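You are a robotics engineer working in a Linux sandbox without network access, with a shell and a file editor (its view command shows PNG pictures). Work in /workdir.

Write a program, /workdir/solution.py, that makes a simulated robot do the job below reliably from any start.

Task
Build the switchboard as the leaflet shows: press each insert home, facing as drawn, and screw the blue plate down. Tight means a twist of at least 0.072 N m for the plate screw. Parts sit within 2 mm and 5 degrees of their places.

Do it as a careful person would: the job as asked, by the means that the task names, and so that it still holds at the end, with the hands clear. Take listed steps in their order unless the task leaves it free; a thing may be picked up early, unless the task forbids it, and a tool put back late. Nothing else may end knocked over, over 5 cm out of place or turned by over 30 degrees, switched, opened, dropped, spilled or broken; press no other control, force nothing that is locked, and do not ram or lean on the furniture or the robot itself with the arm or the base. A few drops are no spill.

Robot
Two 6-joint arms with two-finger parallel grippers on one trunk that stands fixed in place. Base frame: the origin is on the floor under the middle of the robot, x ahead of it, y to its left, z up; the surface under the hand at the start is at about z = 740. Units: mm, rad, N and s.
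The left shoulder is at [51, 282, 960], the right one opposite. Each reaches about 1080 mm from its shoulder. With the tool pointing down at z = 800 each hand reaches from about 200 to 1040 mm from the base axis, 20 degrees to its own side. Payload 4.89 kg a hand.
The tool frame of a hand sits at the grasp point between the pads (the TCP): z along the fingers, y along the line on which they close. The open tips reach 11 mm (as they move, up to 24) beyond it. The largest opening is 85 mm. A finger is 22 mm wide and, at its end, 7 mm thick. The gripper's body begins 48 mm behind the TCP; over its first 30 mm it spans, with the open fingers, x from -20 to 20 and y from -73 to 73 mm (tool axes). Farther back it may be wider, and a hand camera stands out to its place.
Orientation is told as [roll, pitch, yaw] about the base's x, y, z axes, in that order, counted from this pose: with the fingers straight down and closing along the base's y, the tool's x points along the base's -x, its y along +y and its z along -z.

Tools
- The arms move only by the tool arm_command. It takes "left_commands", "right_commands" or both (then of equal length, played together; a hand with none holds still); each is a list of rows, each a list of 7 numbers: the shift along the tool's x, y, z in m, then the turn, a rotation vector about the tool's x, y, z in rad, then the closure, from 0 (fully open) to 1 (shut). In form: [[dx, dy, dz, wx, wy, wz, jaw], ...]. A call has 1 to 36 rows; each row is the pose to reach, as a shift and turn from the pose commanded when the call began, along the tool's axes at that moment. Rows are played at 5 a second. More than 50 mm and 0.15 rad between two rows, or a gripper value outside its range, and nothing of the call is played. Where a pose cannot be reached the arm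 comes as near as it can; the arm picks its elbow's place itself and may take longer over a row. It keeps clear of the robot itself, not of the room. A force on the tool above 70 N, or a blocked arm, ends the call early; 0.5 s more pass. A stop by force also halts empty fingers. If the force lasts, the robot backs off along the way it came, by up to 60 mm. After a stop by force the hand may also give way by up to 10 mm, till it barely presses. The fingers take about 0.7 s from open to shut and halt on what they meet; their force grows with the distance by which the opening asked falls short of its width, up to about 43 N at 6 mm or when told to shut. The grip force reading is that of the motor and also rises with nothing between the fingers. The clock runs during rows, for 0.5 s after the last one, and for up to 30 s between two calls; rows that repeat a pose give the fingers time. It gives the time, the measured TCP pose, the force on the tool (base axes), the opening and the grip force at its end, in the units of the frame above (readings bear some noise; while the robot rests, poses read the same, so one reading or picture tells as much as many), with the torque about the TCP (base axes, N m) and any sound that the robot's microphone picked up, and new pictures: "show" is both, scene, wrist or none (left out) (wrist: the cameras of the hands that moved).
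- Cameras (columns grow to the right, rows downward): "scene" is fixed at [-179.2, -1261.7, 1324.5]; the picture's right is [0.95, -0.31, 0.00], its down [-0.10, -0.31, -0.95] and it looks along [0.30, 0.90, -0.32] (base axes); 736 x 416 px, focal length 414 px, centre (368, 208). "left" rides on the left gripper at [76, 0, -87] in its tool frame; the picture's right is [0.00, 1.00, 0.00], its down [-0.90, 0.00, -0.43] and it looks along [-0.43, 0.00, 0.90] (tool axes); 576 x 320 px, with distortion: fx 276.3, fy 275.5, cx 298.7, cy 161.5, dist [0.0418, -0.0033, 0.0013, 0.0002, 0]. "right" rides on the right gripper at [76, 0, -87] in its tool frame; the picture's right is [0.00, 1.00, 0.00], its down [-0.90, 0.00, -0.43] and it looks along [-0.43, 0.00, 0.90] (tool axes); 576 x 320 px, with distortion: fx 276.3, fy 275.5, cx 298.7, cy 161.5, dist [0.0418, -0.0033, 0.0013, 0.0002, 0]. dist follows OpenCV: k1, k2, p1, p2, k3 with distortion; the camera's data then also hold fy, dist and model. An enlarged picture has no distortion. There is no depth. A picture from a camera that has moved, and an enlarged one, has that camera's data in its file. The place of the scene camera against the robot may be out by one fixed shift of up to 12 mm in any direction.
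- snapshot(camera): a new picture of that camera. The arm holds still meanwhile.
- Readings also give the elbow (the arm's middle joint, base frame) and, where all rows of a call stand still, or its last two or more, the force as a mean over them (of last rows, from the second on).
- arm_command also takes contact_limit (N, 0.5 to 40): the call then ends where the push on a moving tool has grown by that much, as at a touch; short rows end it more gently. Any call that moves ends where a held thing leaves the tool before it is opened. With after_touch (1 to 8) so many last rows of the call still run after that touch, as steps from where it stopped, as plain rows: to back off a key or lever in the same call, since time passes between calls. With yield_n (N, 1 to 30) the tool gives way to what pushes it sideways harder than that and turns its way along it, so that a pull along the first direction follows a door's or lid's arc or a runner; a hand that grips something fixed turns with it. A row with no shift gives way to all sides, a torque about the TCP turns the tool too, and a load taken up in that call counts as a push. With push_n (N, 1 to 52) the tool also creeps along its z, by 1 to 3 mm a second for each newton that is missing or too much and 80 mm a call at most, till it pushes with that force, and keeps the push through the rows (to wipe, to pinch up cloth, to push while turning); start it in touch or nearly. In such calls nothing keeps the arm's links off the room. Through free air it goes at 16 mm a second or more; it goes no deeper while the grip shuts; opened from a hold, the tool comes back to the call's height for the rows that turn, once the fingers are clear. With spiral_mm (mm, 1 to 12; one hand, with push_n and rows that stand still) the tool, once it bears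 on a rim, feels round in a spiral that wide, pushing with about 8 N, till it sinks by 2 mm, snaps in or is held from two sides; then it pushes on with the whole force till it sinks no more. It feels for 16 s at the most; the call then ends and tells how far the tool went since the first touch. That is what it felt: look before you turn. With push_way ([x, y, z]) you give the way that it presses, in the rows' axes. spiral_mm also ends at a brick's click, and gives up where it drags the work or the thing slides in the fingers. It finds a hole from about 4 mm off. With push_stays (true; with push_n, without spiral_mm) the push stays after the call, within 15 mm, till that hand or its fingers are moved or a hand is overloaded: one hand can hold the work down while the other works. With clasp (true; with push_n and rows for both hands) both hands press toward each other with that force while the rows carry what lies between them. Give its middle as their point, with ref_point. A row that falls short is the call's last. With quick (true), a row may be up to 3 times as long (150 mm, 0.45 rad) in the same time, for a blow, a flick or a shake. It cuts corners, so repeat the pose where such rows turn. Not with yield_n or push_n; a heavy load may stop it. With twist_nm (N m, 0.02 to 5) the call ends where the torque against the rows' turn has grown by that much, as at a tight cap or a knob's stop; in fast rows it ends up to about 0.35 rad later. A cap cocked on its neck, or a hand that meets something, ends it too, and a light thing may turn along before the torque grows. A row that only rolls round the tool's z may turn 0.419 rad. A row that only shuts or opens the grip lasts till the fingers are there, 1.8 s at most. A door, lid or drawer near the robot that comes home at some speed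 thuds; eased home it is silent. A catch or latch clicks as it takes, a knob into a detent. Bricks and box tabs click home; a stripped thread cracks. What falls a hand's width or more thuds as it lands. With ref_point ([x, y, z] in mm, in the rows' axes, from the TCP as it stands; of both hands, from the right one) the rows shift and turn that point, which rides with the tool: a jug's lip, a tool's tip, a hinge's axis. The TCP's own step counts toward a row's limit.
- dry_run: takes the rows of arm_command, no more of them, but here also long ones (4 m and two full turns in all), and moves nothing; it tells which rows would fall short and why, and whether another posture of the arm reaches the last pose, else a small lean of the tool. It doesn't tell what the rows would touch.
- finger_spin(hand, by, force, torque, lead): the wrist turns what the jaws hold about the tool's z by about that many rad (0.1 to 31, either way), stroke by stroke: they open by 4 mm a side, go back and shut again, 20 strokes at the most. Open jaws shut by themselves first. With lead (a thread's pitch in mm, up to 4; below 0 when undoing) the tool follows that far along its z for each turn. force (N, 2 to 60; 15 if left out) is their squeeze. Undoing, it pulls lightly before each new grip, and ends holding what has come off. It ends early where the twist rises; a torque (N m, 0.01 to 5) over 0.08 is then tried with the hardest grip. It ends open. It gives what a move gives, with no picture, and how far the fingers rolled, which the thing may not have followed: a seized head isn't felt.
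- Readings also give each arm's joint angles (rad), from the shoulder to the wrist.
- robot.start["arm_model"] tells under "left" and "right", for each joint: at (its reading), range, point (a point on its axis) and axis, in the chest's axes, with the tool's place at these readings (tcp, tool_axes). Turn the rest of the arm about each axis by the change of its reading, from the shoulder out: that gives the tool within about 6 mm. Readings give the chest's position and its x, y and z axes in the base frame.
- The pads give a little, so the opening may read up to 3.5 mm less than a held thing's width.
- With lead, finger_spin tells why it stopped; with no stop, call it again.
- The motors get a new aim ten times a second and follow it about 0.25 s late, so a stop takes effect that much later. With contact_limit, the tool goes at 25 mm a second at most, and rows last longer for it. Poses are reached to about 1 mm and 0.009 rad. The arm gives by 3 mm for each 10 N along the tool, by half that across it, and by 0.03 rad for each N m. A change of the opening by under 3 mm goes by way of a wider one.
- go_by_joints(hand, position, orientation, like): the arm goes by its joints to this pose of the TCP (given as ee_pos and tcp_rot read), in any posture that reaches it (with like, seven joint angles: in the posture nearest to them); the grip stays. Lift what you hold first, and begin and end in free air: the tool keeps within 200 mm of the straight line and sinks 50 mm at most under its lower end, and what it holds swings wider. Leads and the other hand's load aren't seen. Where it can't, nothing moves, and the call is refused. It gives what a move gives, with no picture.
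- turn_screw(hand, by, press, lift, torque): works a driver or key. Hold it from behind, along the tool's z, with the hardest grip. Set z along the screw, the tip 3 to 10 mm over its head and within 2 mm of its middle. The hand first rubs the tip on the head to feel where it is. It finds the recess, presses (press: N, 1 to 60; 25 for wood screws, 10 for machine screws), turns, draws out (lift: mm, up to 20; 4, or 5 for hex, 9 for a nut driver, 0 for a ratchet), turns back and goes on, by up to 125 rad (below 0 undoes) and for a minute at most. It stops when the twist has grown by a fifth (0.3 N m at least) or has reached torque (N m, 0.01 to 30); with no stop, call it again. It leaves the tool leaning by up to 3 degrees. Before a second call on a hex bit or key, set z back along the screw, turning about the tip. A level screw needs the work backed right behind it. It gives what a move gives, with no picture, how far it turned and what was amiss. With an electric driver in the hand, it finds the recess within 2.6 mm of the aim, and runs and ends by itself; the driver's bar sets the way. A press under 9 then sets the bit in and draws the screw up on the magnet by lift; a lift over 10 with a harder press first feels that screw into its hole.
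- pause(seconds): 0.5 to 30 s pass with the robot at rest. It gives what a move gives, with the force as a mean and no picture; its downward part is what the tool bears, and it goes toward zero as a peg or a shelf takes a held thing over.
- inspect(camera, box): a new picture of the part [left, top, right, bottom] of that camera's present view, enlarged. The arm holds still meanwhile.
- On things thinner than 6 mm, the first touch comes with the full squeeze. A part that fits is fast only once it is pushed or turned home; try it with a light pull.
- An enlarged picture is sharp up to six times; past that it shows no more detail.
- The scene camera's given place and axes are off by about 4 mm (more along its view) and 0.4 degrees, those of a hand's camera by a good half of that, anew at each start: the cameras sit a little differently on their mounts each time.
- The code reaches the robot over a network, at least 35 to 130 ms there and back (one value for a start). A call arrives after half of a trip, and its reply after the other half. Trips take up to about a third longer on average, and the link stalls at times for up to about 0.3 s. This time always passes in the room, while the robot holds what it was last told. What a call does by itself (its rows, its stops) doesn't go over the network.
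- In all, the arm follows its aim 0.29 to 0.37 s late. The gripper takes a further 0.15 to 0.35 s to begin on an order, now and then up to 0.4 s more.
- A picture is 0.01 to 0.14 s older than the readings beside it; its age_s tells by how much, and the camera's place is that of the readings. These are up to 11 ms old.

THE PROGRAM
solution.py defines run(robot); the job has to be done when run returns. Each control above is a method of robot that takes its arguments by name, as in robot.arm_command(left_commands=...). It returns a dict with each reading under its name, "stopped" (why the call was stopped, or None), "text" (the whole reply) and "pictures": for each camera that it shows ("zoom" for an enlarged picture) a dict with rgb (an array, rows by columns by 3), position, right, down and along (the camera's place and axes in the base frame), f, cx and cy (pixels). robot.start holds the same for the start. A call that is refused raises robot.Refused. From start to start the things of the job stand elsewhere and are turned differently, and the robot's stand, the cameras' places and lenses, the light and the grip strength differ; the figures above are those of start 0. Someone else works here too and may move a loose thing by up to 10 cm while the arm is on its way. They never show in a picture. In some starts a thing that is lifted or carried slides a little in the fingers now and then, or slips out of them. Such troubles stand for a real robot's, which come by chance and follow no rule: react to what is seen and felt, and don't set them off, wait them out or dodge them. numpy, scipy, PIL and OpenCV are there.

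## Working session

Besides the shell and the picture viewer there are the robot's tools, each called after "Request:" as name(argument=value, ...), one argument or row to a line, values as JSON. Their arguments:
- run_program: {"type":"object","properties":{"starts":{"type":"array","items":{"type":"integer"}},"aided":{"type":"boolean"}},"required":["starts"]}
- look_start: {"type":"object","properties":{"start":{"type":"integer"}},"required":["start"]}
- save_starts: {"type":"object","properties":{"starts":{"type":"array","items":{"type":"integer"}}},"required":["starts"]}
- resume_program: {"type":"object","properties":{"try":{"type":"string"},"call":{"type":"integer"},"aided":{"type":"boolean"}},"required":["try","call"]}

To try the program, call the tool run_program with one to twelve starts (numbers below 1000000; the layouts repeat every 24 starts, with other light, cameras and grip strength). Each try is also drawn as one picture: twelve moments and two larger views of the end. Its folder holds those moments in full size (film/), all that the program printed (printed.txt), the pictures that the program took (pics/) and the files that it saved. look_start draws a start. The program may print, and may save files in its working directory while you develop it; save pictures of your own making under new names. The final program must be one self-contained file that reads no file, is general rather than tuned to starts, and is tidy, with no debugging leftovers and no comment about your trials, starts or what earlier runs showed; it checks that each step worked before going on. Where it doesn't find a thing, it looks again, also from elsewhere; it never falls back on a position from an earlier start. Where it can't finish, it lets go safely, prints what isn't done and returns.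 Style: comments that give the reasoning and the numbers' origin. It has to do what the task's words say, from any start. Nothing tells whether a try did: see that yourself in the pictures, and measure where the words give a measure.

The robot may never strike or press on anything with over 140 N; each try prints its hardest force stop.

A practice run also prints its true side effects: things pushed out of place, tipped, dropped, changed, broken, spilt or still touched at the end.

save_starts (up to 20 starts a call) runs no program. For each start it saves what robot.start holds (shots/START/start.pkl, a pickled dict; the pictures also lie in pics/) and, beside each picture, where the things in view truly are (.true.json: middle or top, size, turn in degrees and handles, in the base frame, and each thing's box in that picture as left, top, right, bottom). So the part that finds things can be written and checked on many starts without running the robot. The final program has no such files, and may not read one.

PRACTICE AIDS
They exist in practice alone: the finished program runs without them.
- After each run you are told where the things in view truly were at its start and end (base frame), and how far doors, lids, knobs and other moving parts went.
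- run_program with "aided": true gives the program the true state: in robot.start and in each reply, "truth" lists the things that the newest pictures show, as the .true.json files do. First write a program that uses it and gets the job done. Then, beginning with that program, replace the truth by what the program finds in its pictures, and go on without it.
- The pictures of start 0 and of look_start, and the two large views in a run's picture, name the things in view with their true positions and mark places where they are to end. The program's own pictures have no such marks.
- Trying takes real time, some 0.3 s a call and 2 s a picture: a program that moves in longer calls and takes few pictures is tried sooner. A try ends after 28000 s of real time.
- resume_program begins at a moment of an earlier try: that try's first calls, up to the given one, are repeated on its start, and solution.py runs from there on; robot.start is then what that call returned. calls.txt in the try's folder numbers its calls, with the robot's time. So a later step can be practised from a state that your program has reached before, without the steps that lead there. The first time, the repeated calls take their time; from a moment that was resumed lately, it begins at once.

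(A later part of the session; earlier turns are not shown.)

Request:
run_program(
  starts=[5,13,20,8],
  aided=true,
)

```text
start 5: the program ran to its end; ended at 1202 s after 574 calls; force stops 0; side effects: none; picture: runs/031_start5/film.png
truly, at the start (base frame, mm): wooden switchboard base middle [805.0, -52.0, 757.0], turned -98.0 degrees; blue face plate middle [797.0, -284.0, 746.0], turned 2.0 degrees; three pin socket middle [978.0, 13.0, 755.0], turned -78.0 degrees; three pin socket middle [650.0, 407.0, 755.0], turned 23.0 degrees; three pin socket middle [786.0, 355.0, 755.0], turned 19.0 degrees; iron regulator middle [884.0, 131.0, 759.0], turned 68.0 degrees; fuse base middle [801.0, 184.0, 755.0], turned 147.0 degrees; red main switch middle [667.0, 170.0, 757.0], turned 75.0 degrees; cream switch middle [779.0, 434.0, 757.0], turned -121.0 degrees; cream switch middle [813.0, 125.0, 757.0], turned 70.0 degrees; cream switch middle [650.0, 332.0, 757.0], turned 130.0 degrees; green pilot lamp middle [662.0, 260.0, 756.0], turned 114.0 degrees; black charging outlet middle [947.0, 296.0, 755.0], turned -138.0 degrees; white fuse bridge middle [716.0, 188.0, 752.0], turned -9.0 degrees; plate screw middle [742.0, 139.0, 750.0], turned 0.0 degrees; plate screw middle [953.0, -45.0, 750.0], turned 64.0 degrees
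truly, at the end (base frame, mm): wooden switchboard base middle [799.0, -45.0, 757.0], turned -102.0 degrees; blue face plate middle [799.0, -45.0, 780.0], turned -102.0 degrees; three pin socket middle [650.0, 407.0, 755.0], turned 23.0 degrees; three pin socket middle [786.0, 355.0, 755.0], turned 19.0 degrees; iron regulator middle [885.0, 131.0, 759.0], turned 68.0 degrees; fuse base middle [801.0, 184.0, 755.0], turned 147.0 degrees; red main switch middle [667.0, 170.0, 757.0], turned 75.0 degrees; cream switch middle [779.0, 434.0, 757.0], turned -121.0 degrees; cream switch middle [819.0, 137.0, 757.0], turned 60.0 degrees; cream switch middle [650.0, 332.0, 757.0], turned 130.0 degrees; green pilot lamp middle [662.0, 260.0, 756.0], turned 114.0 degrees; black charging outlet middle [947.0, 296.0, 755.0], turned -138.0 degrees; white fuse bridge middle [716.0, 188.0, 752.0], turned -9.0 degrees; plate screw middle [758.0, 80.0, 773.0], turned 176.0 degrees
1285s real, 395 calls, 138 views
The screwdriver: it left the fingers; trying again.
Stopped: it was not found on the bench.  Not put in: screwdriver, screw.  Screws

start 13: the program ran to its end; ended at 1053 s after 565 calls; force stops 0; side effects: none; picture: runs/031_start13/film.png
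truly, at the start (base frame, mm): wooden switchboard base middle [713.0, -236.0, 757.0], turned -92.0 degrees; blue face plate middle [695.0, -492.0, 746.0], turned -8.0 degrees; three pin socket middle [786.0, 99.0, 755.0], turned -56.0 degrees; three pin socket middle [835.0, 4.0, 755.0], turned 81.0 degrees; three pin socket middle [860.0, 217.0, 755.0], turned 110.0 degrees; iron regulator middle [625.0, -17.0, 759.0], turned -178.0 degrees; fuse base middle [815.0, -67.0, 755.0], turned -161.0 degrees; red main switch middle [630.0, 131.0, 757.0], turned -173.0 degrees; cream switch middle [986.0, 88.0, 757.0], turned 82.0 degrees; cream switch middle [902.0, -170.0, 757.0], turned 133.0 degrees; cream switch middle [866.0, 133.0, 757.0], turned -20.0 degrees; green pilot lamp middle [731.0, 22.0, 756.0], turned -125.0 degrees; black charging outlet middle [554.0, -28.0, 755.0], turned 170.0 degrees; white fuse bridge middle [715.0, 106.0, 752.0], turned 100.0 degrees; plate screw middle [571.0, 132.0, 750.0], turned 142.0 degrees; plate screw middle [606.0, -296.0, 750.0], turned -65.0 degrees
truly, at the end (base frame, mm): wooden switchboard base middle [707.0, -235.0, 757.0], turned -94.0 degrees; blue face plate middle [707.0, -236.0, 780.0], turned -94.0 degrees; three pin socket middle [786.0, 99.0, 755.0], turned -56.0 degrees; three pin socket middle [835.0, 4.0, 755.0], turned 81.0 degrees; three pin socket middle [860.0, 217.0, 755.0], turned 110.0 degrees; iron regulator middle [625.0, -17.0, 759.0], turned -178.0 degrees; red main switch middle [630.0, 131.0, 757.0], turned -173.0 degrees; cream switch middle [986.0, 88.0, 757.0], turned 82.0 degrees; cream switch middle [902.0, -170.0, 757.0], turned 133.0 degrees; cream switch middle [866.0, 133.0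, 757.0], turned -20.0 degrees; green pilot lamp middle [731.0, 22.0, 756.0], turned -125.0 degrees; black charging outlet middle [554.0, -28.0, 755.0], turned 170.0 degrees; white fuse bridge middle [715.0, 106.0, 752.0], turned 100.0 degrees; plate screw middle [571.0, 132.0, 750.0], turned 142.0 degrees; plate screw middle [618.0, -86.0, 750.0], turned 55.0 degrees; plate screw middle [764.0, -354.0, 771.0], turned -68.0 degrees
1066s real, 399 calls, 116 views

start 20: the program ran to its end; ended at 1074 s after 583 calls; force stops 0; side effects: none; picture: runs/031_start20/film.png
truly, at the start (base frame, mm): wooden switchboard base middle [905.0, -203.0, 757.0], turned -162.0 degrees; blue face plate middle [907.0, -429.0, 746.0], turned -4.0 degrees; three pin socket middle [1055.0, 96.0, 755.0], turned -19.0 degrees; three pin socket middle [966.0, 91.0, 755.0], turned -180.0 degrees; three pin socket middle [934.0, 162.0, 755.0], turned -94.0 degrees; iron regulator middle [973.0, 14.0, 759.0], turned 16.0 degrees; fuse base middle [791.0, 199.0, 755.0], turned -109.0 degrees; red main switch middle [794.0, 46.0, 757.0], turned -30.0 degrees; cream switch middle [876.0, -37.0, 757.0], turned -95.0 degrees; cream switch middle [787.0, -44.0, 757.0], turned -171.0 degrees; cream switch middle [808.0, 272.0, 757.0], turned 152.0 degrees; green pilot lamp middle [859.0, 191.0, 756.0], turned 66.0 degrees; black charging outlet middle [726.0, 263.0, 755.0], turned -154.0 degrees; white fuse bridge middle [1055.0, -50.0, 752.0], turned 71.0 degrees; plate screw middle [911.0, 84.0, 750.0], turned -25.0 degrees; plate screw middle [739.0, 22.0, 750.0], turned -168.0 degrees
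truly, at the end (base frame, mm): wooden switchboard base middle [897.0, -200.0, 757.0], turned -163.0 degrees; blue face plate middle [896.0, -200.0, 780.0], turned -164.0 degrees; three pin socket middle [1055.0, 96.0, 755.0], turned -19.0 degrees; three pin socket middle [966.0, 91.0, 755.0], turned -180.0 degrees; three pin socket middle [934.0, 162.0, 755.0], turned -94.0 degrees; iron regulator middle [973.0, 14.0, 759.0], turned 16.0 degrees; fuse base middle [791.0, 199.0, 755.0], turned -109.0 degrees; red main switch middle [794.0, 46.0, 757.0], turned -30.0 degrees; cream switch middle [876.0, -37.0, 757.0], turned -95.0 degrees; cream switch middle [787.0, -44.0, 757.0], turned -171.0 degrees; cream switch middle [808.0, 272.0, 757.0], turned 152.0 degrees; green pilot lamp middle [859.0, 191.0, 756.0], turned 66.0 degrees; black charging outlet middle [726.0, 263.0, 755.0], turned -154.0 degrees; white fuse bridge middle [1055.0, -50.0, 752.0], turned 71.0 degrees; plate screw middle [911.0, 84.0, 750.0], turned -25.0 degrees; plate screw middle [739.0, 22.0, 750.0], turned -168.0 degrees
1145s real, 421 calls, 112 views

start 8: the program ran to its end; ended at 1075 s after 579 calls; force stops 0; side effects: none; picture: runs/031_start8/film.png
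truly, at the start (base frame, mm): wooden switchboard base middle [685.0, -190.0, 757.0], turned -91.0 degrees; blue face plate middle [645.0, -430.0, 746.0], turned 0.0 degrees; three pin socket middle [727.0, 32.0, 755.0], turned 166.0 degrees; three pin socket middle [780.0, 171.0, 755.0], turned 87.0 degrees; three pin socket middle [606.0, 291.0, 755.0], turned -4.0 degrees; iron regulator middle [597.0, 87.0, 759.0], turned 100.0 degrees; fuse base middle [622.0, 22.0, 755.0], turned 92.0 degrees; red main switch middle [838.0, 79.0, 757.0], turned 134.0 degrees; cream switch middle [878.0, 14.0, 757.0], turned -26.0 degrees; cream switch middle [929.0, 111.0, 757.0], turned -8.0 degrees; cream switch middle [641.0, 152.0, 757.0], turned -53.0 degrees; green pilot lamp middle [857.0, 278.0, 756.0], turned -91.0 degrees; black charging outlet middle [550.0, -272.0, 755.0], turned 108.0 degrees; white fuse bridge middle [493.0, 61.0, 752.0], turned -7.0 degrees; plate screw middle [579.0, -192.0, 750.0], turned 24.0 degrees; plate screw middle [790.0, 20.0, 750.0], turned 151.0 degrees
truly, at the end (base frame, mm): wooden switchboard base middle [685.0, -188.0, 757.0], turned -91.0 degrees; blue face plate middle [684.0, -187.0, 780.0], turned -91.0 degrees; three pin socket middle [727.0, 32.0, 755.0], turned 166.0 degrees; three pin socket middle [780.0, 171.0, 755.0], turned 87.0 degrees; three pin socket middle [606.0, 291.0, 755.0], turned -4.0 degrees; iron regulator middle [597.0, 87.0, 759.0], turned 100.0 degrees; fuse base middle [622.0, 22.0, 755.0], turned 92.0 degrees; red main switch middle [838.0, 79.0, 757.0], turned 134.0 degrees; cream switch middle [878.0, 14.0, 757.0], turned -26.0 degrees; cream switch middle [929.0, 111.0, 757.0], turned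 -8.0 degrees; cream switch middle [641.0, 152.0, 757.0], turned -53.0 degrees; green pilot lamp middle [857.0, 278.0, 756.0], turned -91.0 degrees; black charging outlet middle [550.0, -272.0, 755.0], turned 108.0 degrees; white fuse bridge middle [493.0, 61.0, 752.0], turned -7.0 degrees; plate screw middle [617.0, -301.0, 771.0], turned 13.0 degrees; plate screw middle [749.0, -303.0, 771.0], turned -10.0 degrees
1145s real, 415 calls, 114 views
```

```bash
cd /workdir; for d in runs/031_start13 runs/031_start5; do echo == $d; grep " K \|!\|lower_tip\|sight_tip\|> find_tip\|> set_down\|> seek" $d/out.txt | cut -c1-200 | sed 's/  */ /g' | head -70; done
```

```text
== runs/031_start13
 297 > find_tip right [114. -66.]
 311 lower_tip 1.0
 324 K h6.0 off [0.1 0.6] F [ 0.5 -1.1 5.3] sw100 held [ 73.9 0.7 105.7] sl0.723 713.3 -235.5 739.5 y-91.8 v46 tip[ 0.8 -0.5] [(-121.0, 776.0)]
 338 K h6.0 off [0.5 0. ] F [-0.4 -1.5 5.1] sw100 held [ 74.2 0.5 105.4] sl0.728 713.5 -235.6 739.5 y-92.0 v47 tip[0.5 0.2] [(148.0, 775.0)]
 348 K h5.8 off [-0.3 -0.2] F [ 1.6 -0.7 3.6] sw101 held [ 75.2 1. 104.7] sl0.739 713.2 -235.4 739.5 y-92.2 v48 tip[ 1.3 -0.4] [(58.0, 775.0)]
 360 K h5.9 off [-0.6 -0.1] F [ 0.3 -1.3 6.1] sw101 held [ 75.7 0.9 104.3] sl0.745 712.8 -235.6 739.5 y-92.3 v49 tip[0.7 0.1] [(-32.0, 775.0)]
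 370 K h5.9 off [-0.1 -0.3] F [ 2.5 -1.4 4. ] sw101 held [ 76.1 0.7 104.3] sl0.748 712.8 -235.5 739.5 y-92.5 v50 tip[0.5 0.2] [(-122.0, 775.0)]
 370 lower_tip 0.4
 384 K h5.5 off [0.3 0.1] F [-0.2 -1.4 5.3] sw101 held [ 76.3 0.5 104.6] sl0.748 712.1 -235.6 739.5 y-92.6 v51 tip[0.3 0.2] [(148.0, 775.0)]
 389 sight_tip failed v52 tip[ 4.5 -0.2]
 389 > find_tip right [114. -66.]
 401 lower_tip 1.1
 413 K h4.2 off [1.1 0.6] F [ 1.7 -2.8 5.3] sw101 held [ 80.1 0.4 103.2] sl0.783 711.6 -235.5 739.4 y-92.7 v56 tip[0.3 0.4] [(55.0, 774.0)]
 427 K h4.4 off [0. 0.3] F [ 0.4 -2.2 7.7] sw101 held [ 81.1 0.8 102.2] sl0.798 710.5 -234.7 739.4 y-92.8 v57 tip[ 1.5 -0.4] [(-32.0, 774.0)]
 439 K h4.4 off [ 1.1 -0.2] F [ 1. -2.9 4.3] sw101 held [ 81.1 0.3 102.5] sl0.795 710.1 -234.3 739.4 y-93.0 v58 tip[-0.1 0.5] [(-125.0, 774.0)]
 452 K h4.4 off [ 1.1 -0.5] F [ 0.2 -2.9 4.4] sw101 held [ 81.6 0. 102.4] sl0.799 709.4 -234.3 739.4 y-93.2 v59 tip[0.8 0.3] [(145.0, 774.0)]
 452 lower_tip 0.4
 463 K h4.2 off [0.8 0.2] F [-0.8 -3.7 3.7] sw101 held [ 81.8 0. 102.7] sl0.799 709.3 -234.6 739.4 y-93.4 v60 tip[ 0.3 -0. ] [(57.0, 774.0)]
 463 lower_tip 0.4
 477 K h3.7 off [ 0.6 -0.4] F [ 0. -1.1 4.8] sw101 held [ 82.2 -0.1 102.9] sl0.800 709.1 -234.5 739.4 y-93.6 v61 tip[0.5 0.2] [(-35.0, 773.0)]
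 489 K h3.6 off [0.9 0.2] F [-0.1 -2.1 3.7] sw101 held [ 82. 0.1 103.4] sl0.794 708.9 -234.3 739.4 y-93.8 v62 tip[-0.4 -0.2] [(-124.0, 773.0)]
 503 K h3.3 off [0.7 0.1] F [ 0.7 -1.9 6.8] sw101 held [ 81.9 0.3 104. ] sl0.789 709.1 -234.6 739.4 y-93.9 v63 tip[-0.2 -0.2] [(145.0, 773.0)]
 517 K h2.9 off [-0.1 -1.3] F [ 1. -1.8 3.6] sw101 held [ 82.1 0.8 104.1] sl0.789 708.9 -234.8 739.4 y-93.9 v64 tip[ 0.3 -0.5] [(55.0, 773.0)]
 530 K h3.0 off [ 0.5 -0. ] F [-0.7 -2.4 4.7] sw101 held [ 81. 1.2 105.4] sl0.773 708.6 -234.8 739.4 y-94.0 v65 tip[-1.5 -0.4] [(-35.0, 773.0)]
 530 > find_tip right [114. -66.]
 541 lower_tip 1.0
 554 K h2.5 off [ 0.3 -1.4] F [ 0.2 -1.1 5. ] sw101 held [ 80.3 1.4 107. ] sl0.761 708.6 -234.4 739.3 y-93.7 v69 tip[0.1 0.5] [(-124.0, 772.0)]
 568 K h2.3 off [0.2 0.1] F [-0.3 -0.9 6.9] sw101 held [ 79.1 1.9 108.1] sl0.746 708.3 -234.9 739.3 y-93.9 v70 tip[-1.6 -0.5] [(146.0, 772.0)]
 582 K h2.4 off [0.2 0.1] F [ 0.3 -0.4 3.5] sw101 held [ 78.1 2.6 109.1] sl0.731 708.3 -234.7 739.3 y-93.9 v71 tip[-1.5 -0.7] [(55.0, 772.0)]
 595 K h2.2 off [0.5 0.7] F [-1.4 0.1 6.4] sw101 held [ 77.1 2.7 110.2] sl0.717 708.4 -234.9 739.3 y-94.0 v72 tip[-1.3 -0.1] [(-34.0, 772.0)]
 608 K h2.0 off [0.8 0.2] F [ 0.4 -0.4 3.8] sw101 held [ 76.9 2.8 110.6] sl0.713 708.6 -234.9 739.3 y-94.0 v73 tip[-0.2 -0.1] [(-125.0, 772.0)]
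 621 K h2.0 off [ 0.7 -0.1] F [-1.3 -0.7 4.2] sw101 held [ 76.9 2.6 110.8] sl0.712 708.6 -235.2 739.3 y-94.0 v74 tip[0.1 0.2] [(147.0, 771.0)]
 632 K h1.6 off [ 0.2 -0.2] F [-0.3 -1.1 4.6] sw101 held [ 76.7 3.4 111.3] sl0.707 708.7 -234.8 739.3 y-94.0 v75 tip[-0.3 -0.8] [(56.0, 771.0)]
 643 K h1.3 off [0.5 0.3] F [-0.2 -0.3 5.3] sw101 held [ 76. 3.6 112.1] sl0.697 708.5 -235.0 739.3 y-94.0 v76 tip[-0.9 -0.2] [(-31.0, 771.0)]
 656 K h1.4 off [0.5 0.2] F [ 0.7 -0.2 -0.9] sw36 held [ 75.9 3.6 112.3] sl0.694 707.6 -234.6 739.3 y-94.0 v77 tip[-0.2 0. ] the torque grew by [(-60.0, 771.0)]
 666 K h1.3 off [0.1 0.5] F [ 0.5 -0.5 -1.9] sw45 held [ 74.7 4.6 113.4] sl0.679 708.0 -234.7 739.3 y-94.0 v78 tip[-1.5 -1.1] the torque grew by [(-72.0, 771.0)]
 668 > find_tip right [114. 66.]
 678 lower_tip 2.6
 688 K h5.6 off [1.5 0.6] F [-0.9 1.1 8.1] sw101 held [ 74.4 4.2 114.5] sl0.668 707.1 -235.2 739.2 y-93.6 v82 tip[0.3 0.1] 
 700 K h5.3 off [1.6 0.5] F [ 0.3 -0.5 6.6] sw101 held [ 74.3 4.4 114.5] sl0.667 707.3 -235.1 739.2 y-93.6 v83 tip[-0.1 -0.2] 
 713 K h5.6 off [1.5 1.3] F [-0.5 -1.4 6.6] sw101 held [ 73.6 4.7 115. ] sl0.658 707.2 -234.8 739.2 y-93.7 v84 tip[-0.9 -0.3] 
 724 K h5.1 off [1.4 1.3] F [-0.5 -1.9 6.6] sw101 held [ 73.4 4.9 115.4] sl0.655 707.5 -234.7 739.2 y-93.7 v85 tip[-0.2 -0.2] 
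 736 K h5.2 off [1.6 1. ] F [-1.8 0.3 5.3] sw101 held [ 73.4 4.8 115.4] sl0.655 707.3 -234.9 739.2 y-93.8 v86 tip[0.1 0.1] 
 747 K h4.8 off [1.6 1.2] F [-0.6 -1. 5.4] sw101 held [ 73.3 5.1 115.7] sl0.652 707.4 -234.6 739.2 y-93.8 v87 tip[-0.2 -0.4] 
 757 K h4.7 off [1.3 1. ] F [-0.8 -0.7 6.4] sw101 held [ 73.5 4.8 115.7] sl0.654 707.6 -234.9 739.2 y-93.8 v88 tip[0.3 0.3] 
 767 K h4.6 off [1. 1.] F [-0.2 -0.7 5.1] sw101 held [ 74.2 4.6 115.4] sl0.660 707.5 -235.1 739.2 y-93.8 v89 tip[0.8 0.2] 
 772 sight_tip failed v90 tip[-1.6 3.2]
 772 > find_tip right [114. 66.]
 783 lower_tip 2.8
 793 K h4.1 off [1.9 1.4] F [-1.9 -1.5 6.9] sw101 held [ 73.7 1.3 115.1] sl0.660 707.2 -235.0 739.1 y-93.6 v94 tip[ 0.8 -0.1] 
 804 K h4.2 off [1.3 0.8] F [-0.4 -0.5 5.7] sw101 held [ 74.1 1.3 114.8] sl0.665 707.4 -235.2 739.1 y-93.7 v95 tip[0.5 0.1] 
 814 K h3.9 off [1.9 1.3] F [-1.4 -0.4 5.4] sw101 held [ 73.9 1.4 115.1] sl0.662 707.5 -234.7 739.1 y-93.7 v96 tip[-0.2 -0.1] 
 826 K h3.6 off [1.8 0.9] F [-0.6 -0.3 6.2] sw101 held [ 74.4 1.1 114.9] sl0.667 707.7 -234.9 739.1 y-93.8 v97 tip[0.5 0.3] 
 840 K h3.5 off [1.4 0.8] F [-0.2 -0.7 4.7] sw101 held [ 74.8 1.4 114.6] sl0.671 707.6 -234.9 739.1 y-93.8 v98 tip[ 0.5 -0.3] 
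 853 K h3.3 off [1.7 1.1] F [-1.1 -1. 6.2] sw101 held [ 74.8 1.4 114.8] sl0.671 707.7 -234.9 739.1 y-93.8 v99 tip[0. 0.] 
 867 K h3.1 off [1.3 0.9] F [-0.8 -1.6 6.7] sw101 held [ 75.4 1.2 114.4] sl0.677 707.6 -235.3 739.1 y-93.9 v100 tip[0.8 0.2] 
 878 K h3.1 off [1.2 0.6] F [ 0.8 -1.1 4.6] sw101 held [ 75.7 1.3 114.3] sl0.679 707.8 -234.7 739.1 y-93.8 v101 tip[ 0.3 -0.1] 
 889 K h2.7 off [1.4 0.4] F [ 0.6 -0.9 4.8] sw101 held [ 76.1 1.5 114.3] sl0.683 707.7 -234.9 739.1 y-93.8 v102 tip[ 0.5 -0.1] 
 903 K h2.7 off [1.5 0.9] F [ 0.2 -0.4 6.6] sw101 held [ 75.9 1.6 114.5] sl0.680 707.9 -234.7 739.1 y-93.8 v103 tip[-0.2 -0.1] 
 903 > find_tip right [114. 66.]
 914 lower_tip 2.4
 924 K h2.0 off [1.9 0.6] F [-1. -2.1 7.3] sw101 held [ 75.8 1.6 115.3] sl0.675 707.4 -234.9 739.1 y-93.6 v107 tip[-0.4 0.2] 
 937 K h2.2 off [1.2 0.6] F [-0.1 -0.3 6.9] sw101 held [ 75.9 2. 115.3] sl0.676 707.2 -234.8 739.1 y-93.7 v108 tip[ 0.1 -0.5] 
 950 K h1.8 off [2. 0.8] F [-0.4 0.2 5.8] sw101 held [ 75.4 1.7 116. ] sl0.668 707.5 -234.7 739.1 y-93.7 v109 tip[-0.7 0.4] 
 961 K h1.7 off [1.7 1. ] F [-1.3 -1.2 7.4] sw101 held [ 75.6 1.8 115.9] sl0.670 707.4 -235.0 739.1 y-93.8 v110 tip[ 0.3 -0.1] 
 975 K h1.4 off [1.5 1.1] F [-0.5 -0.9 4.6] sw100 held [ 75.9 2.2 115.9] sl0.672 707.2 -234.9 739.1 y-93.8 v111 tip[ 0.4 -0.4] 
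 986 K h1.2 off [1.4 0.7] F [-1.1 -0.5 6.7] sw100 held [ 76.2 2.1 115.8] sl0.675 707.3 -235.0 739.1 y-93.8 v112 tip[0.4 0.1] 
 999 K h1.5 off [0. 0.7] F [ 0.4 -0.4 0.2] sw31 held [ 76.5 2.2 115.6] sl0.678 706.7 -235.3 739.1 y-94.0 v113 tip[ 0.4 -0.1] the torque grew by 
 1007 K h1.4 off [0.1 1.3] F [ 0.4 0.3 -0.6] sw40 held [ 75.7 2.4 116.5] sl0.667 706.6 -235.2 739.1 y-94.0 v114 tip[-1. -0.2] the torque grew by 
 1009 > set_down right (779.3 -615.0 744.8 y0.5 t86.1)
== runs/031_start5
 283 > find_tip right [114. -66.]
 299 lower_tip 0.5
 310 K h5.6 off [1.9 0.4] F [-0.4 -2.4 6.3] sw101 held [ 72.2 -1.2 105.9] sl0.711 806.3 -51.6 739.7 y-97.8 v44 tip[1. 0.1] [(-23.0, 776.0)]
 324 K h6.1 off [1.8 0.1] F [-0.4 -2.1 4.2] sw101 held [ 73. -1.4 105.2] sl0.720 806.4 -51.5 739.7 y-97.9 v45 tip[1. 0.2] [(-108.0, 775.0)]
 324 lower_tip 0.4
 335 K h5.5 off [2.1 0.2] F [ 0.1 -2.3 3.9] sw101 held [ 73.6 -1.3 105.2] sl0.725 806.1 -50.9 739.7 y-98.0 v46 tip[ 0.9 -0.2] [(161.0, 775.0)]
 349 K h5.5 off [2.2 0.6] F [-0.4 -2.9 4.8] sw101 held [ 73.7 -0.9 105.3] sl0.724 806.2 -50.7 739.7 y-98.1 v47 tip[ 0.1 -0.3] [(70.0, 775.0)]
 362 K h5.2 off [1.2 0.4] F [-0.1 -2.1 5.1] sw101 held [ 74.7 -0.9 104.8] sl0.735 806.1 -50.9 739.7 y-98.1 v48 tip[ 1.4 -0. ] [(-19.0, 775.0)]
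 372 K h5.0 off [ 2.2 -0.7] F [ 1.5 -4. 5.9] sw101 held [ 75.2 -1.6 104.5] sl0.741 806.2 -50.2 739.7 y-98.2 v49 tip[0.7 0.7] [(-110.0, 775.0)]
 377 sight_tip failed v50 tip[ 4.4 -1.2]
 377 > find_tip right [114. -66.]
 389 lower_tip 0.6
 398 K h4.7 off [ 1.6 -0.2] F [ 1.8 -1.8 5.2] sw101 held [ 78. -0.4 102.4] sl0.775 805.4 -50.1 740.0 y-98.6 v54 tip[0.2 0. ] [(157.0, 774.0)]
 410 K h4.5 off [2.2 0.6] F [ 0.3 -4.7 6.4] sw101 held [ 77.8 -0.4 102.7] sl0.771 804.3 -48.7 740.0 y-98.6 v55 tip[-0.4 -0.1] [(69.0, 774.0)]
 421 K h4.6 off [ 0.8 -1.4] F [ 0.7 -2.2 6.9] sw101 held [ 79.1 -0.3 101.4] sl0.789 803.4 -48.2 740.0 y-98.7 v56 tip[ 1.9 -0.1] [(-22.0, 774.0)]
 432 K h4.5 off [ 1.3 -0.6] F [ 0.7 -3.4 4.1] sw101 held [ 79.1 -0.3 101.6] sl0.787 802.8 -47.5 740.0 y-98.9 v57 tip[-0. -0.] [(-112.0, 774.0)]
 444 K h4.3 off [ 1. -0.7] F [ 0.7 -2.8 5.5] sw101 held [ 79.7 0.1 101.3] sl0.793 801.6 -46.6 740.0 y-98.9 v58 tip[ 0.9 -0.3] [(158.0, 774.0)]
 455 K h4.1 off [ 0.8 -0.7] F [ 0. -3.5 5.8] sw101 held [ 80.2 0.2 101.1] sl0.798 801.5 -46.6 740.0 y-99.1 v59 tip[ 0.7 -0.1] [(68.0, 773.0)]
 469 K h4.0 off [ 0.8 -1.3] F [ 0.2 -1.4 4.2] sw101 held [ 80.8 0.3 100.8] sl0.804 801.4 -46.6 740.0 y-99.3 v60 tip[ 0.9 -0.1] [(-22.0, 773.0)]
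 480 K h3.7 off [ 0.9 -1.7] F [-1.7 -3. 4.9] sw101 held [82.6 -0. 99.4] sl0.826 801.3 -46.2 740.0 y-99.5 v61 tip[2.5 0.3] [(-112.0, 773.0)]
 494 K h3.7 off [1.3 0.2] F [ 0.6 -3.3 4.7] sw101 held [ 82.2 0.1 100.2] sl0.818 801.8 -46.3 740.0 y-99.8 v62 tip[-0.6 -0.1] [(159.0, 773.0)]
 506 K h3.4 off [ 1.3 -1.3] F [ 1.1 -2.7 6.1] sw101 held [83.8 -0.6 98.9] sl0.837 802.2 -46.7 740.0 y-100.1 v63 tip[2.3 0.6] [(71.0, 773.0)]
 506 > find_tip right [114. -66.]
 530 K h2.5 off [1.7 0.3] F [ 1.4 -3.2 6.6] sw101 held [ 83.8 -0.4 100. ] sl0.827 801.8 -46.6 740.1 y-100.6 v67 tip[-0.4 -0.2] [(-22.0, 772.0)]
 544 K h2.8 off [ 1.8 -0.5] F [ 0.3 -1.5 5.4] sw101 held [ 83.8 -0.6 100. ] sl0.827 801.8 -46.3 740.1 y-100.7 v68 tip[0. 0.1] [(-110.0, 772.0)]
 555 K h2.4 off [ 1.5 -0.3] F [ 0.2 -2.8 5.8] sw101 held [ 83.6 -0.2 100.6] sl0.821 800.7 -45.8 740.1 y-100.8 v69 tip[-0.3 -0.4] [(160.0, 772.0)]
 567 K h2.4 off [ 0.9 -1.2] F [ 0.8 -1.9 4.7] sw101 held [ 83.5 -0.3 100.9] sl0.818 800.5 -46.3 740.1 y-101.1 v70 tip[-0.1 0.2] [(70.0, 772.0)]
 581 K h2.0 off [ 0.8 -0.9] F [-1.7 -1.7 4.6] sw101 held [ 82.8 0. 101.9] sl0.806 800.7 -46.2 740.1 y-101.2 v71 tip[-1. -0.4] [(-21.0, 772.0)]
 594 K h1.8 off [ 0.7 -0.8] F [-1.3 -2.2 4.5] sw101 held [ 81.8 -0.1 103.1] sl0.791 800.8 -45.9 740.1 y-101.2 v72 tip[-1.4 0.1] [(-111.0, 771.0)]
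 608 K h1.2 off [ 0.8 -1.6] F [-1.4 -2. 5.9] sw101 held [ 80.9 -0.7 104.2] sl0.776 800.6 -45.8 740.1 y-101.2 v73 tip[-1.3 0.6] [(160.0, 771.0)]
 620 K h1.3 off [ 1.1 -1.7] F [-1.5 -2.5 4.2] sw101 held [ 79.9 -1.2 105. ] sl0.764 800.7 -46.2 740.1 y-101.2 v74 tip[-1.3 0.6] [(70.0, 771.0)]
 633 K h0.8 off [ 0.8 -0.7] F [-0.4 -2.6 3.5] sw101 held [ 78.7 -1.2 106.2] sl0.748 800.7 -45.9 740.1 y-101.2 v75 tip[-1.6 -0. ] [(-16.0, 771.0)]
 644 K h1.2 off [1.1 0.2] F [0.3 0.1 1.7] sw22 held [ 78.1 -1.4 106.7] sl0.740 800.1 -45.3 740.1 y-101.4 v76 tip[-0.9 0.2] the torque grew by [(-35.0, 771.0)]
 654 K h0.7 off [ 0.5 -0.7] F [-0.2 -0.5 -0.8] sw33 held [ 77.3 -0.6 107.4] sl0.729 799.9 -45.6 740.1 y-101.4 v77 tip[-1. -0.8] the torque grew by [(-43.0, 771.0)]
 655 > find_tip right [-114. -66.]
 665 lower_tip 0.9
 678 K h5.5 off [1.3 0.7] F [-0.1 -1.7 5.6] sw101 held [ 76.8 -1.2 108. ] sl0.723 801.0 -45.1 740.1 y-101.1 v81 tip[0.8 0.5] [(-9.0, 776.0)]
 689 K h5.3 off [1.6 0.4] F [-0.1 -1. 5.6] sw101 held [ 77. -0.8 107.8] sl0.726 800.9 -44.6 740.1 y-101.1 v82 tip[ 0.3 -0.5] [(-94.0, 775.0)]
 701 K h5.4 off [1.1 0.9] F [-0.1 -3.2 5.9] sw101 held [ 77.1 -0.9 107.7] sl0.727 800.9 -45.1 740.1 y-101.1 v83 tip[0.2 0.2] [(174.0, 775.0)]
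 712 K h4.9 off [ 0.7 -0.8] F [-0.5 -0.3 5.1] sw101 held [ 77.6 -0.6 107.6] sl0.731 800.8 -45.3 740.1 y-101.1 v84 tip[ 0.6 -0.4] [(85.0, 775.0)]
 724 K h4.9 off [1.5 1.2] F [-1.2 -0.9 6. ] sw101 held [ 76.6 -0.8 108.5] sl0.718 801.1 -45.2 740.1 y-101.1 v85 tip[-1.3 0.3] [(-7.0, 775.0)]
 737 K h4.6 off [1.3 0.9] F [ 0. -0.9 6.1] sw101 held [ 77.3 -0.2 108. ] sl0.726 801.0 -44.5 740.1 y-101.1 v86 tip[ 1. -0.7] [(-95.0, 775.0)]
 749 K h4.6 off [0.9 0.6] F [-1.5 -1.8 5.8] sw100 held [ 77.6 -0.5 107.9] sl0.729 801.1 -45.1 740.1 y-101.1 v87 tip[0.4 0.3] [(174.0, 774.0)]
 760 K h4.2 off [ 1.3 -0.4] F [ 0.8 -1.6 5.7] sw101 held [ 78.1 -0.6 107.6] sl0.734 801.2 -44.6 740.1 y-101.2 v88 tip[0.7 0.1] [(85.0, 774.0)]
 772 K h4.0 off [1.7 0.3] F [-1.1 -2.1 5.6] sw101 held [ 77.5 -0.4 108.2] sl0.725 801.1 -44.8 740.1 y-101.1 v89 tip[-0.8 -0.2] [(-5.0, 774.0)]
 785 K h3.2 off [0.8 1.5] F [ 1. -1. 6.8] sw101 held [ 76.6 0.3 109.2] sl0.712 801.1 -44.8 740.1 y-101.2 v90 tip[-1.3 -0.8] [(-58.0, 774.0)]
 785 > find_tip right [-114. -66.]
 796 lower_tip 0.8
 809 K h4.2 off [0.9 0.8] F [-0.2 -3.4 6.1] sw101 held [ 76.7 -0.2 106.9] sl0.732 800.8 -44.9 740.1 y-101.4 v94 tip[1.2 0.3] [(-97.0, 774.0)]
 821 K h4.0 off [ 0.8 -0.1] F [ 0.9 -0.8 4.2] sw101 held [ 77.2 -0.4 106.4] sl0.739 800.8 -45.1 740.1 y-101.3 v95 tip[0.8 0.2] [(173.0, 774.0)]
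 826 sight_tip failed v96 tip[-5.3 0.1]
 826 > find_tip right [-114. -66.]
 836 lower_tip 2.7
 836 sight_tip failed v99 tip[ 1.2 -3.7]
 846 K h3.6 off [1.1 1.3] F [-0.4 -1.7 7.3] sw100 held [ 73.7 -0.5 110.2] sl0.688 801.2 -45.0 740.1 y-101.2 v100 tip[0.9 0.5] [(84.0, 773.0)]
 856 K h3.5 off [1.2 1.2] F [ 0.2 -0.2 6.2] sw101 held [ 74.3 -0.3 109.8] sl0.695 801.0 -44.7 740.1 y-101.1 v101 tip[ 0.7 -0.2] [(-6.0, 773.0)]
 869 K h3.3 off [1.4 1.8] F [-0.3 -2. 5.7] sw101 held [ 74.3 -0.3 109.8] sl0.696 801.0 -44.7 740.1 y-101.1 v102 tip[ 0.1 -0. ] [(-96.0, 773.0)]
 882 K h3.5 off [1. 2.2] F [ 0.2 -0.5 4.9] sw101 held [ 72.6 -0.3 111.3] sl0.674 801.0 -45.0 740.1 y-101.1 v103 tip[-2.2 0. ] [(-175.0, 773.0)]
 892 ! tighten it left the fingers
 894 > seek screwdriver(758.3 79.8 777.0 y-157.1 t0.2)
 1187 ! seek it was not found on the bench
 1187 ! use it was not found on the bench
```

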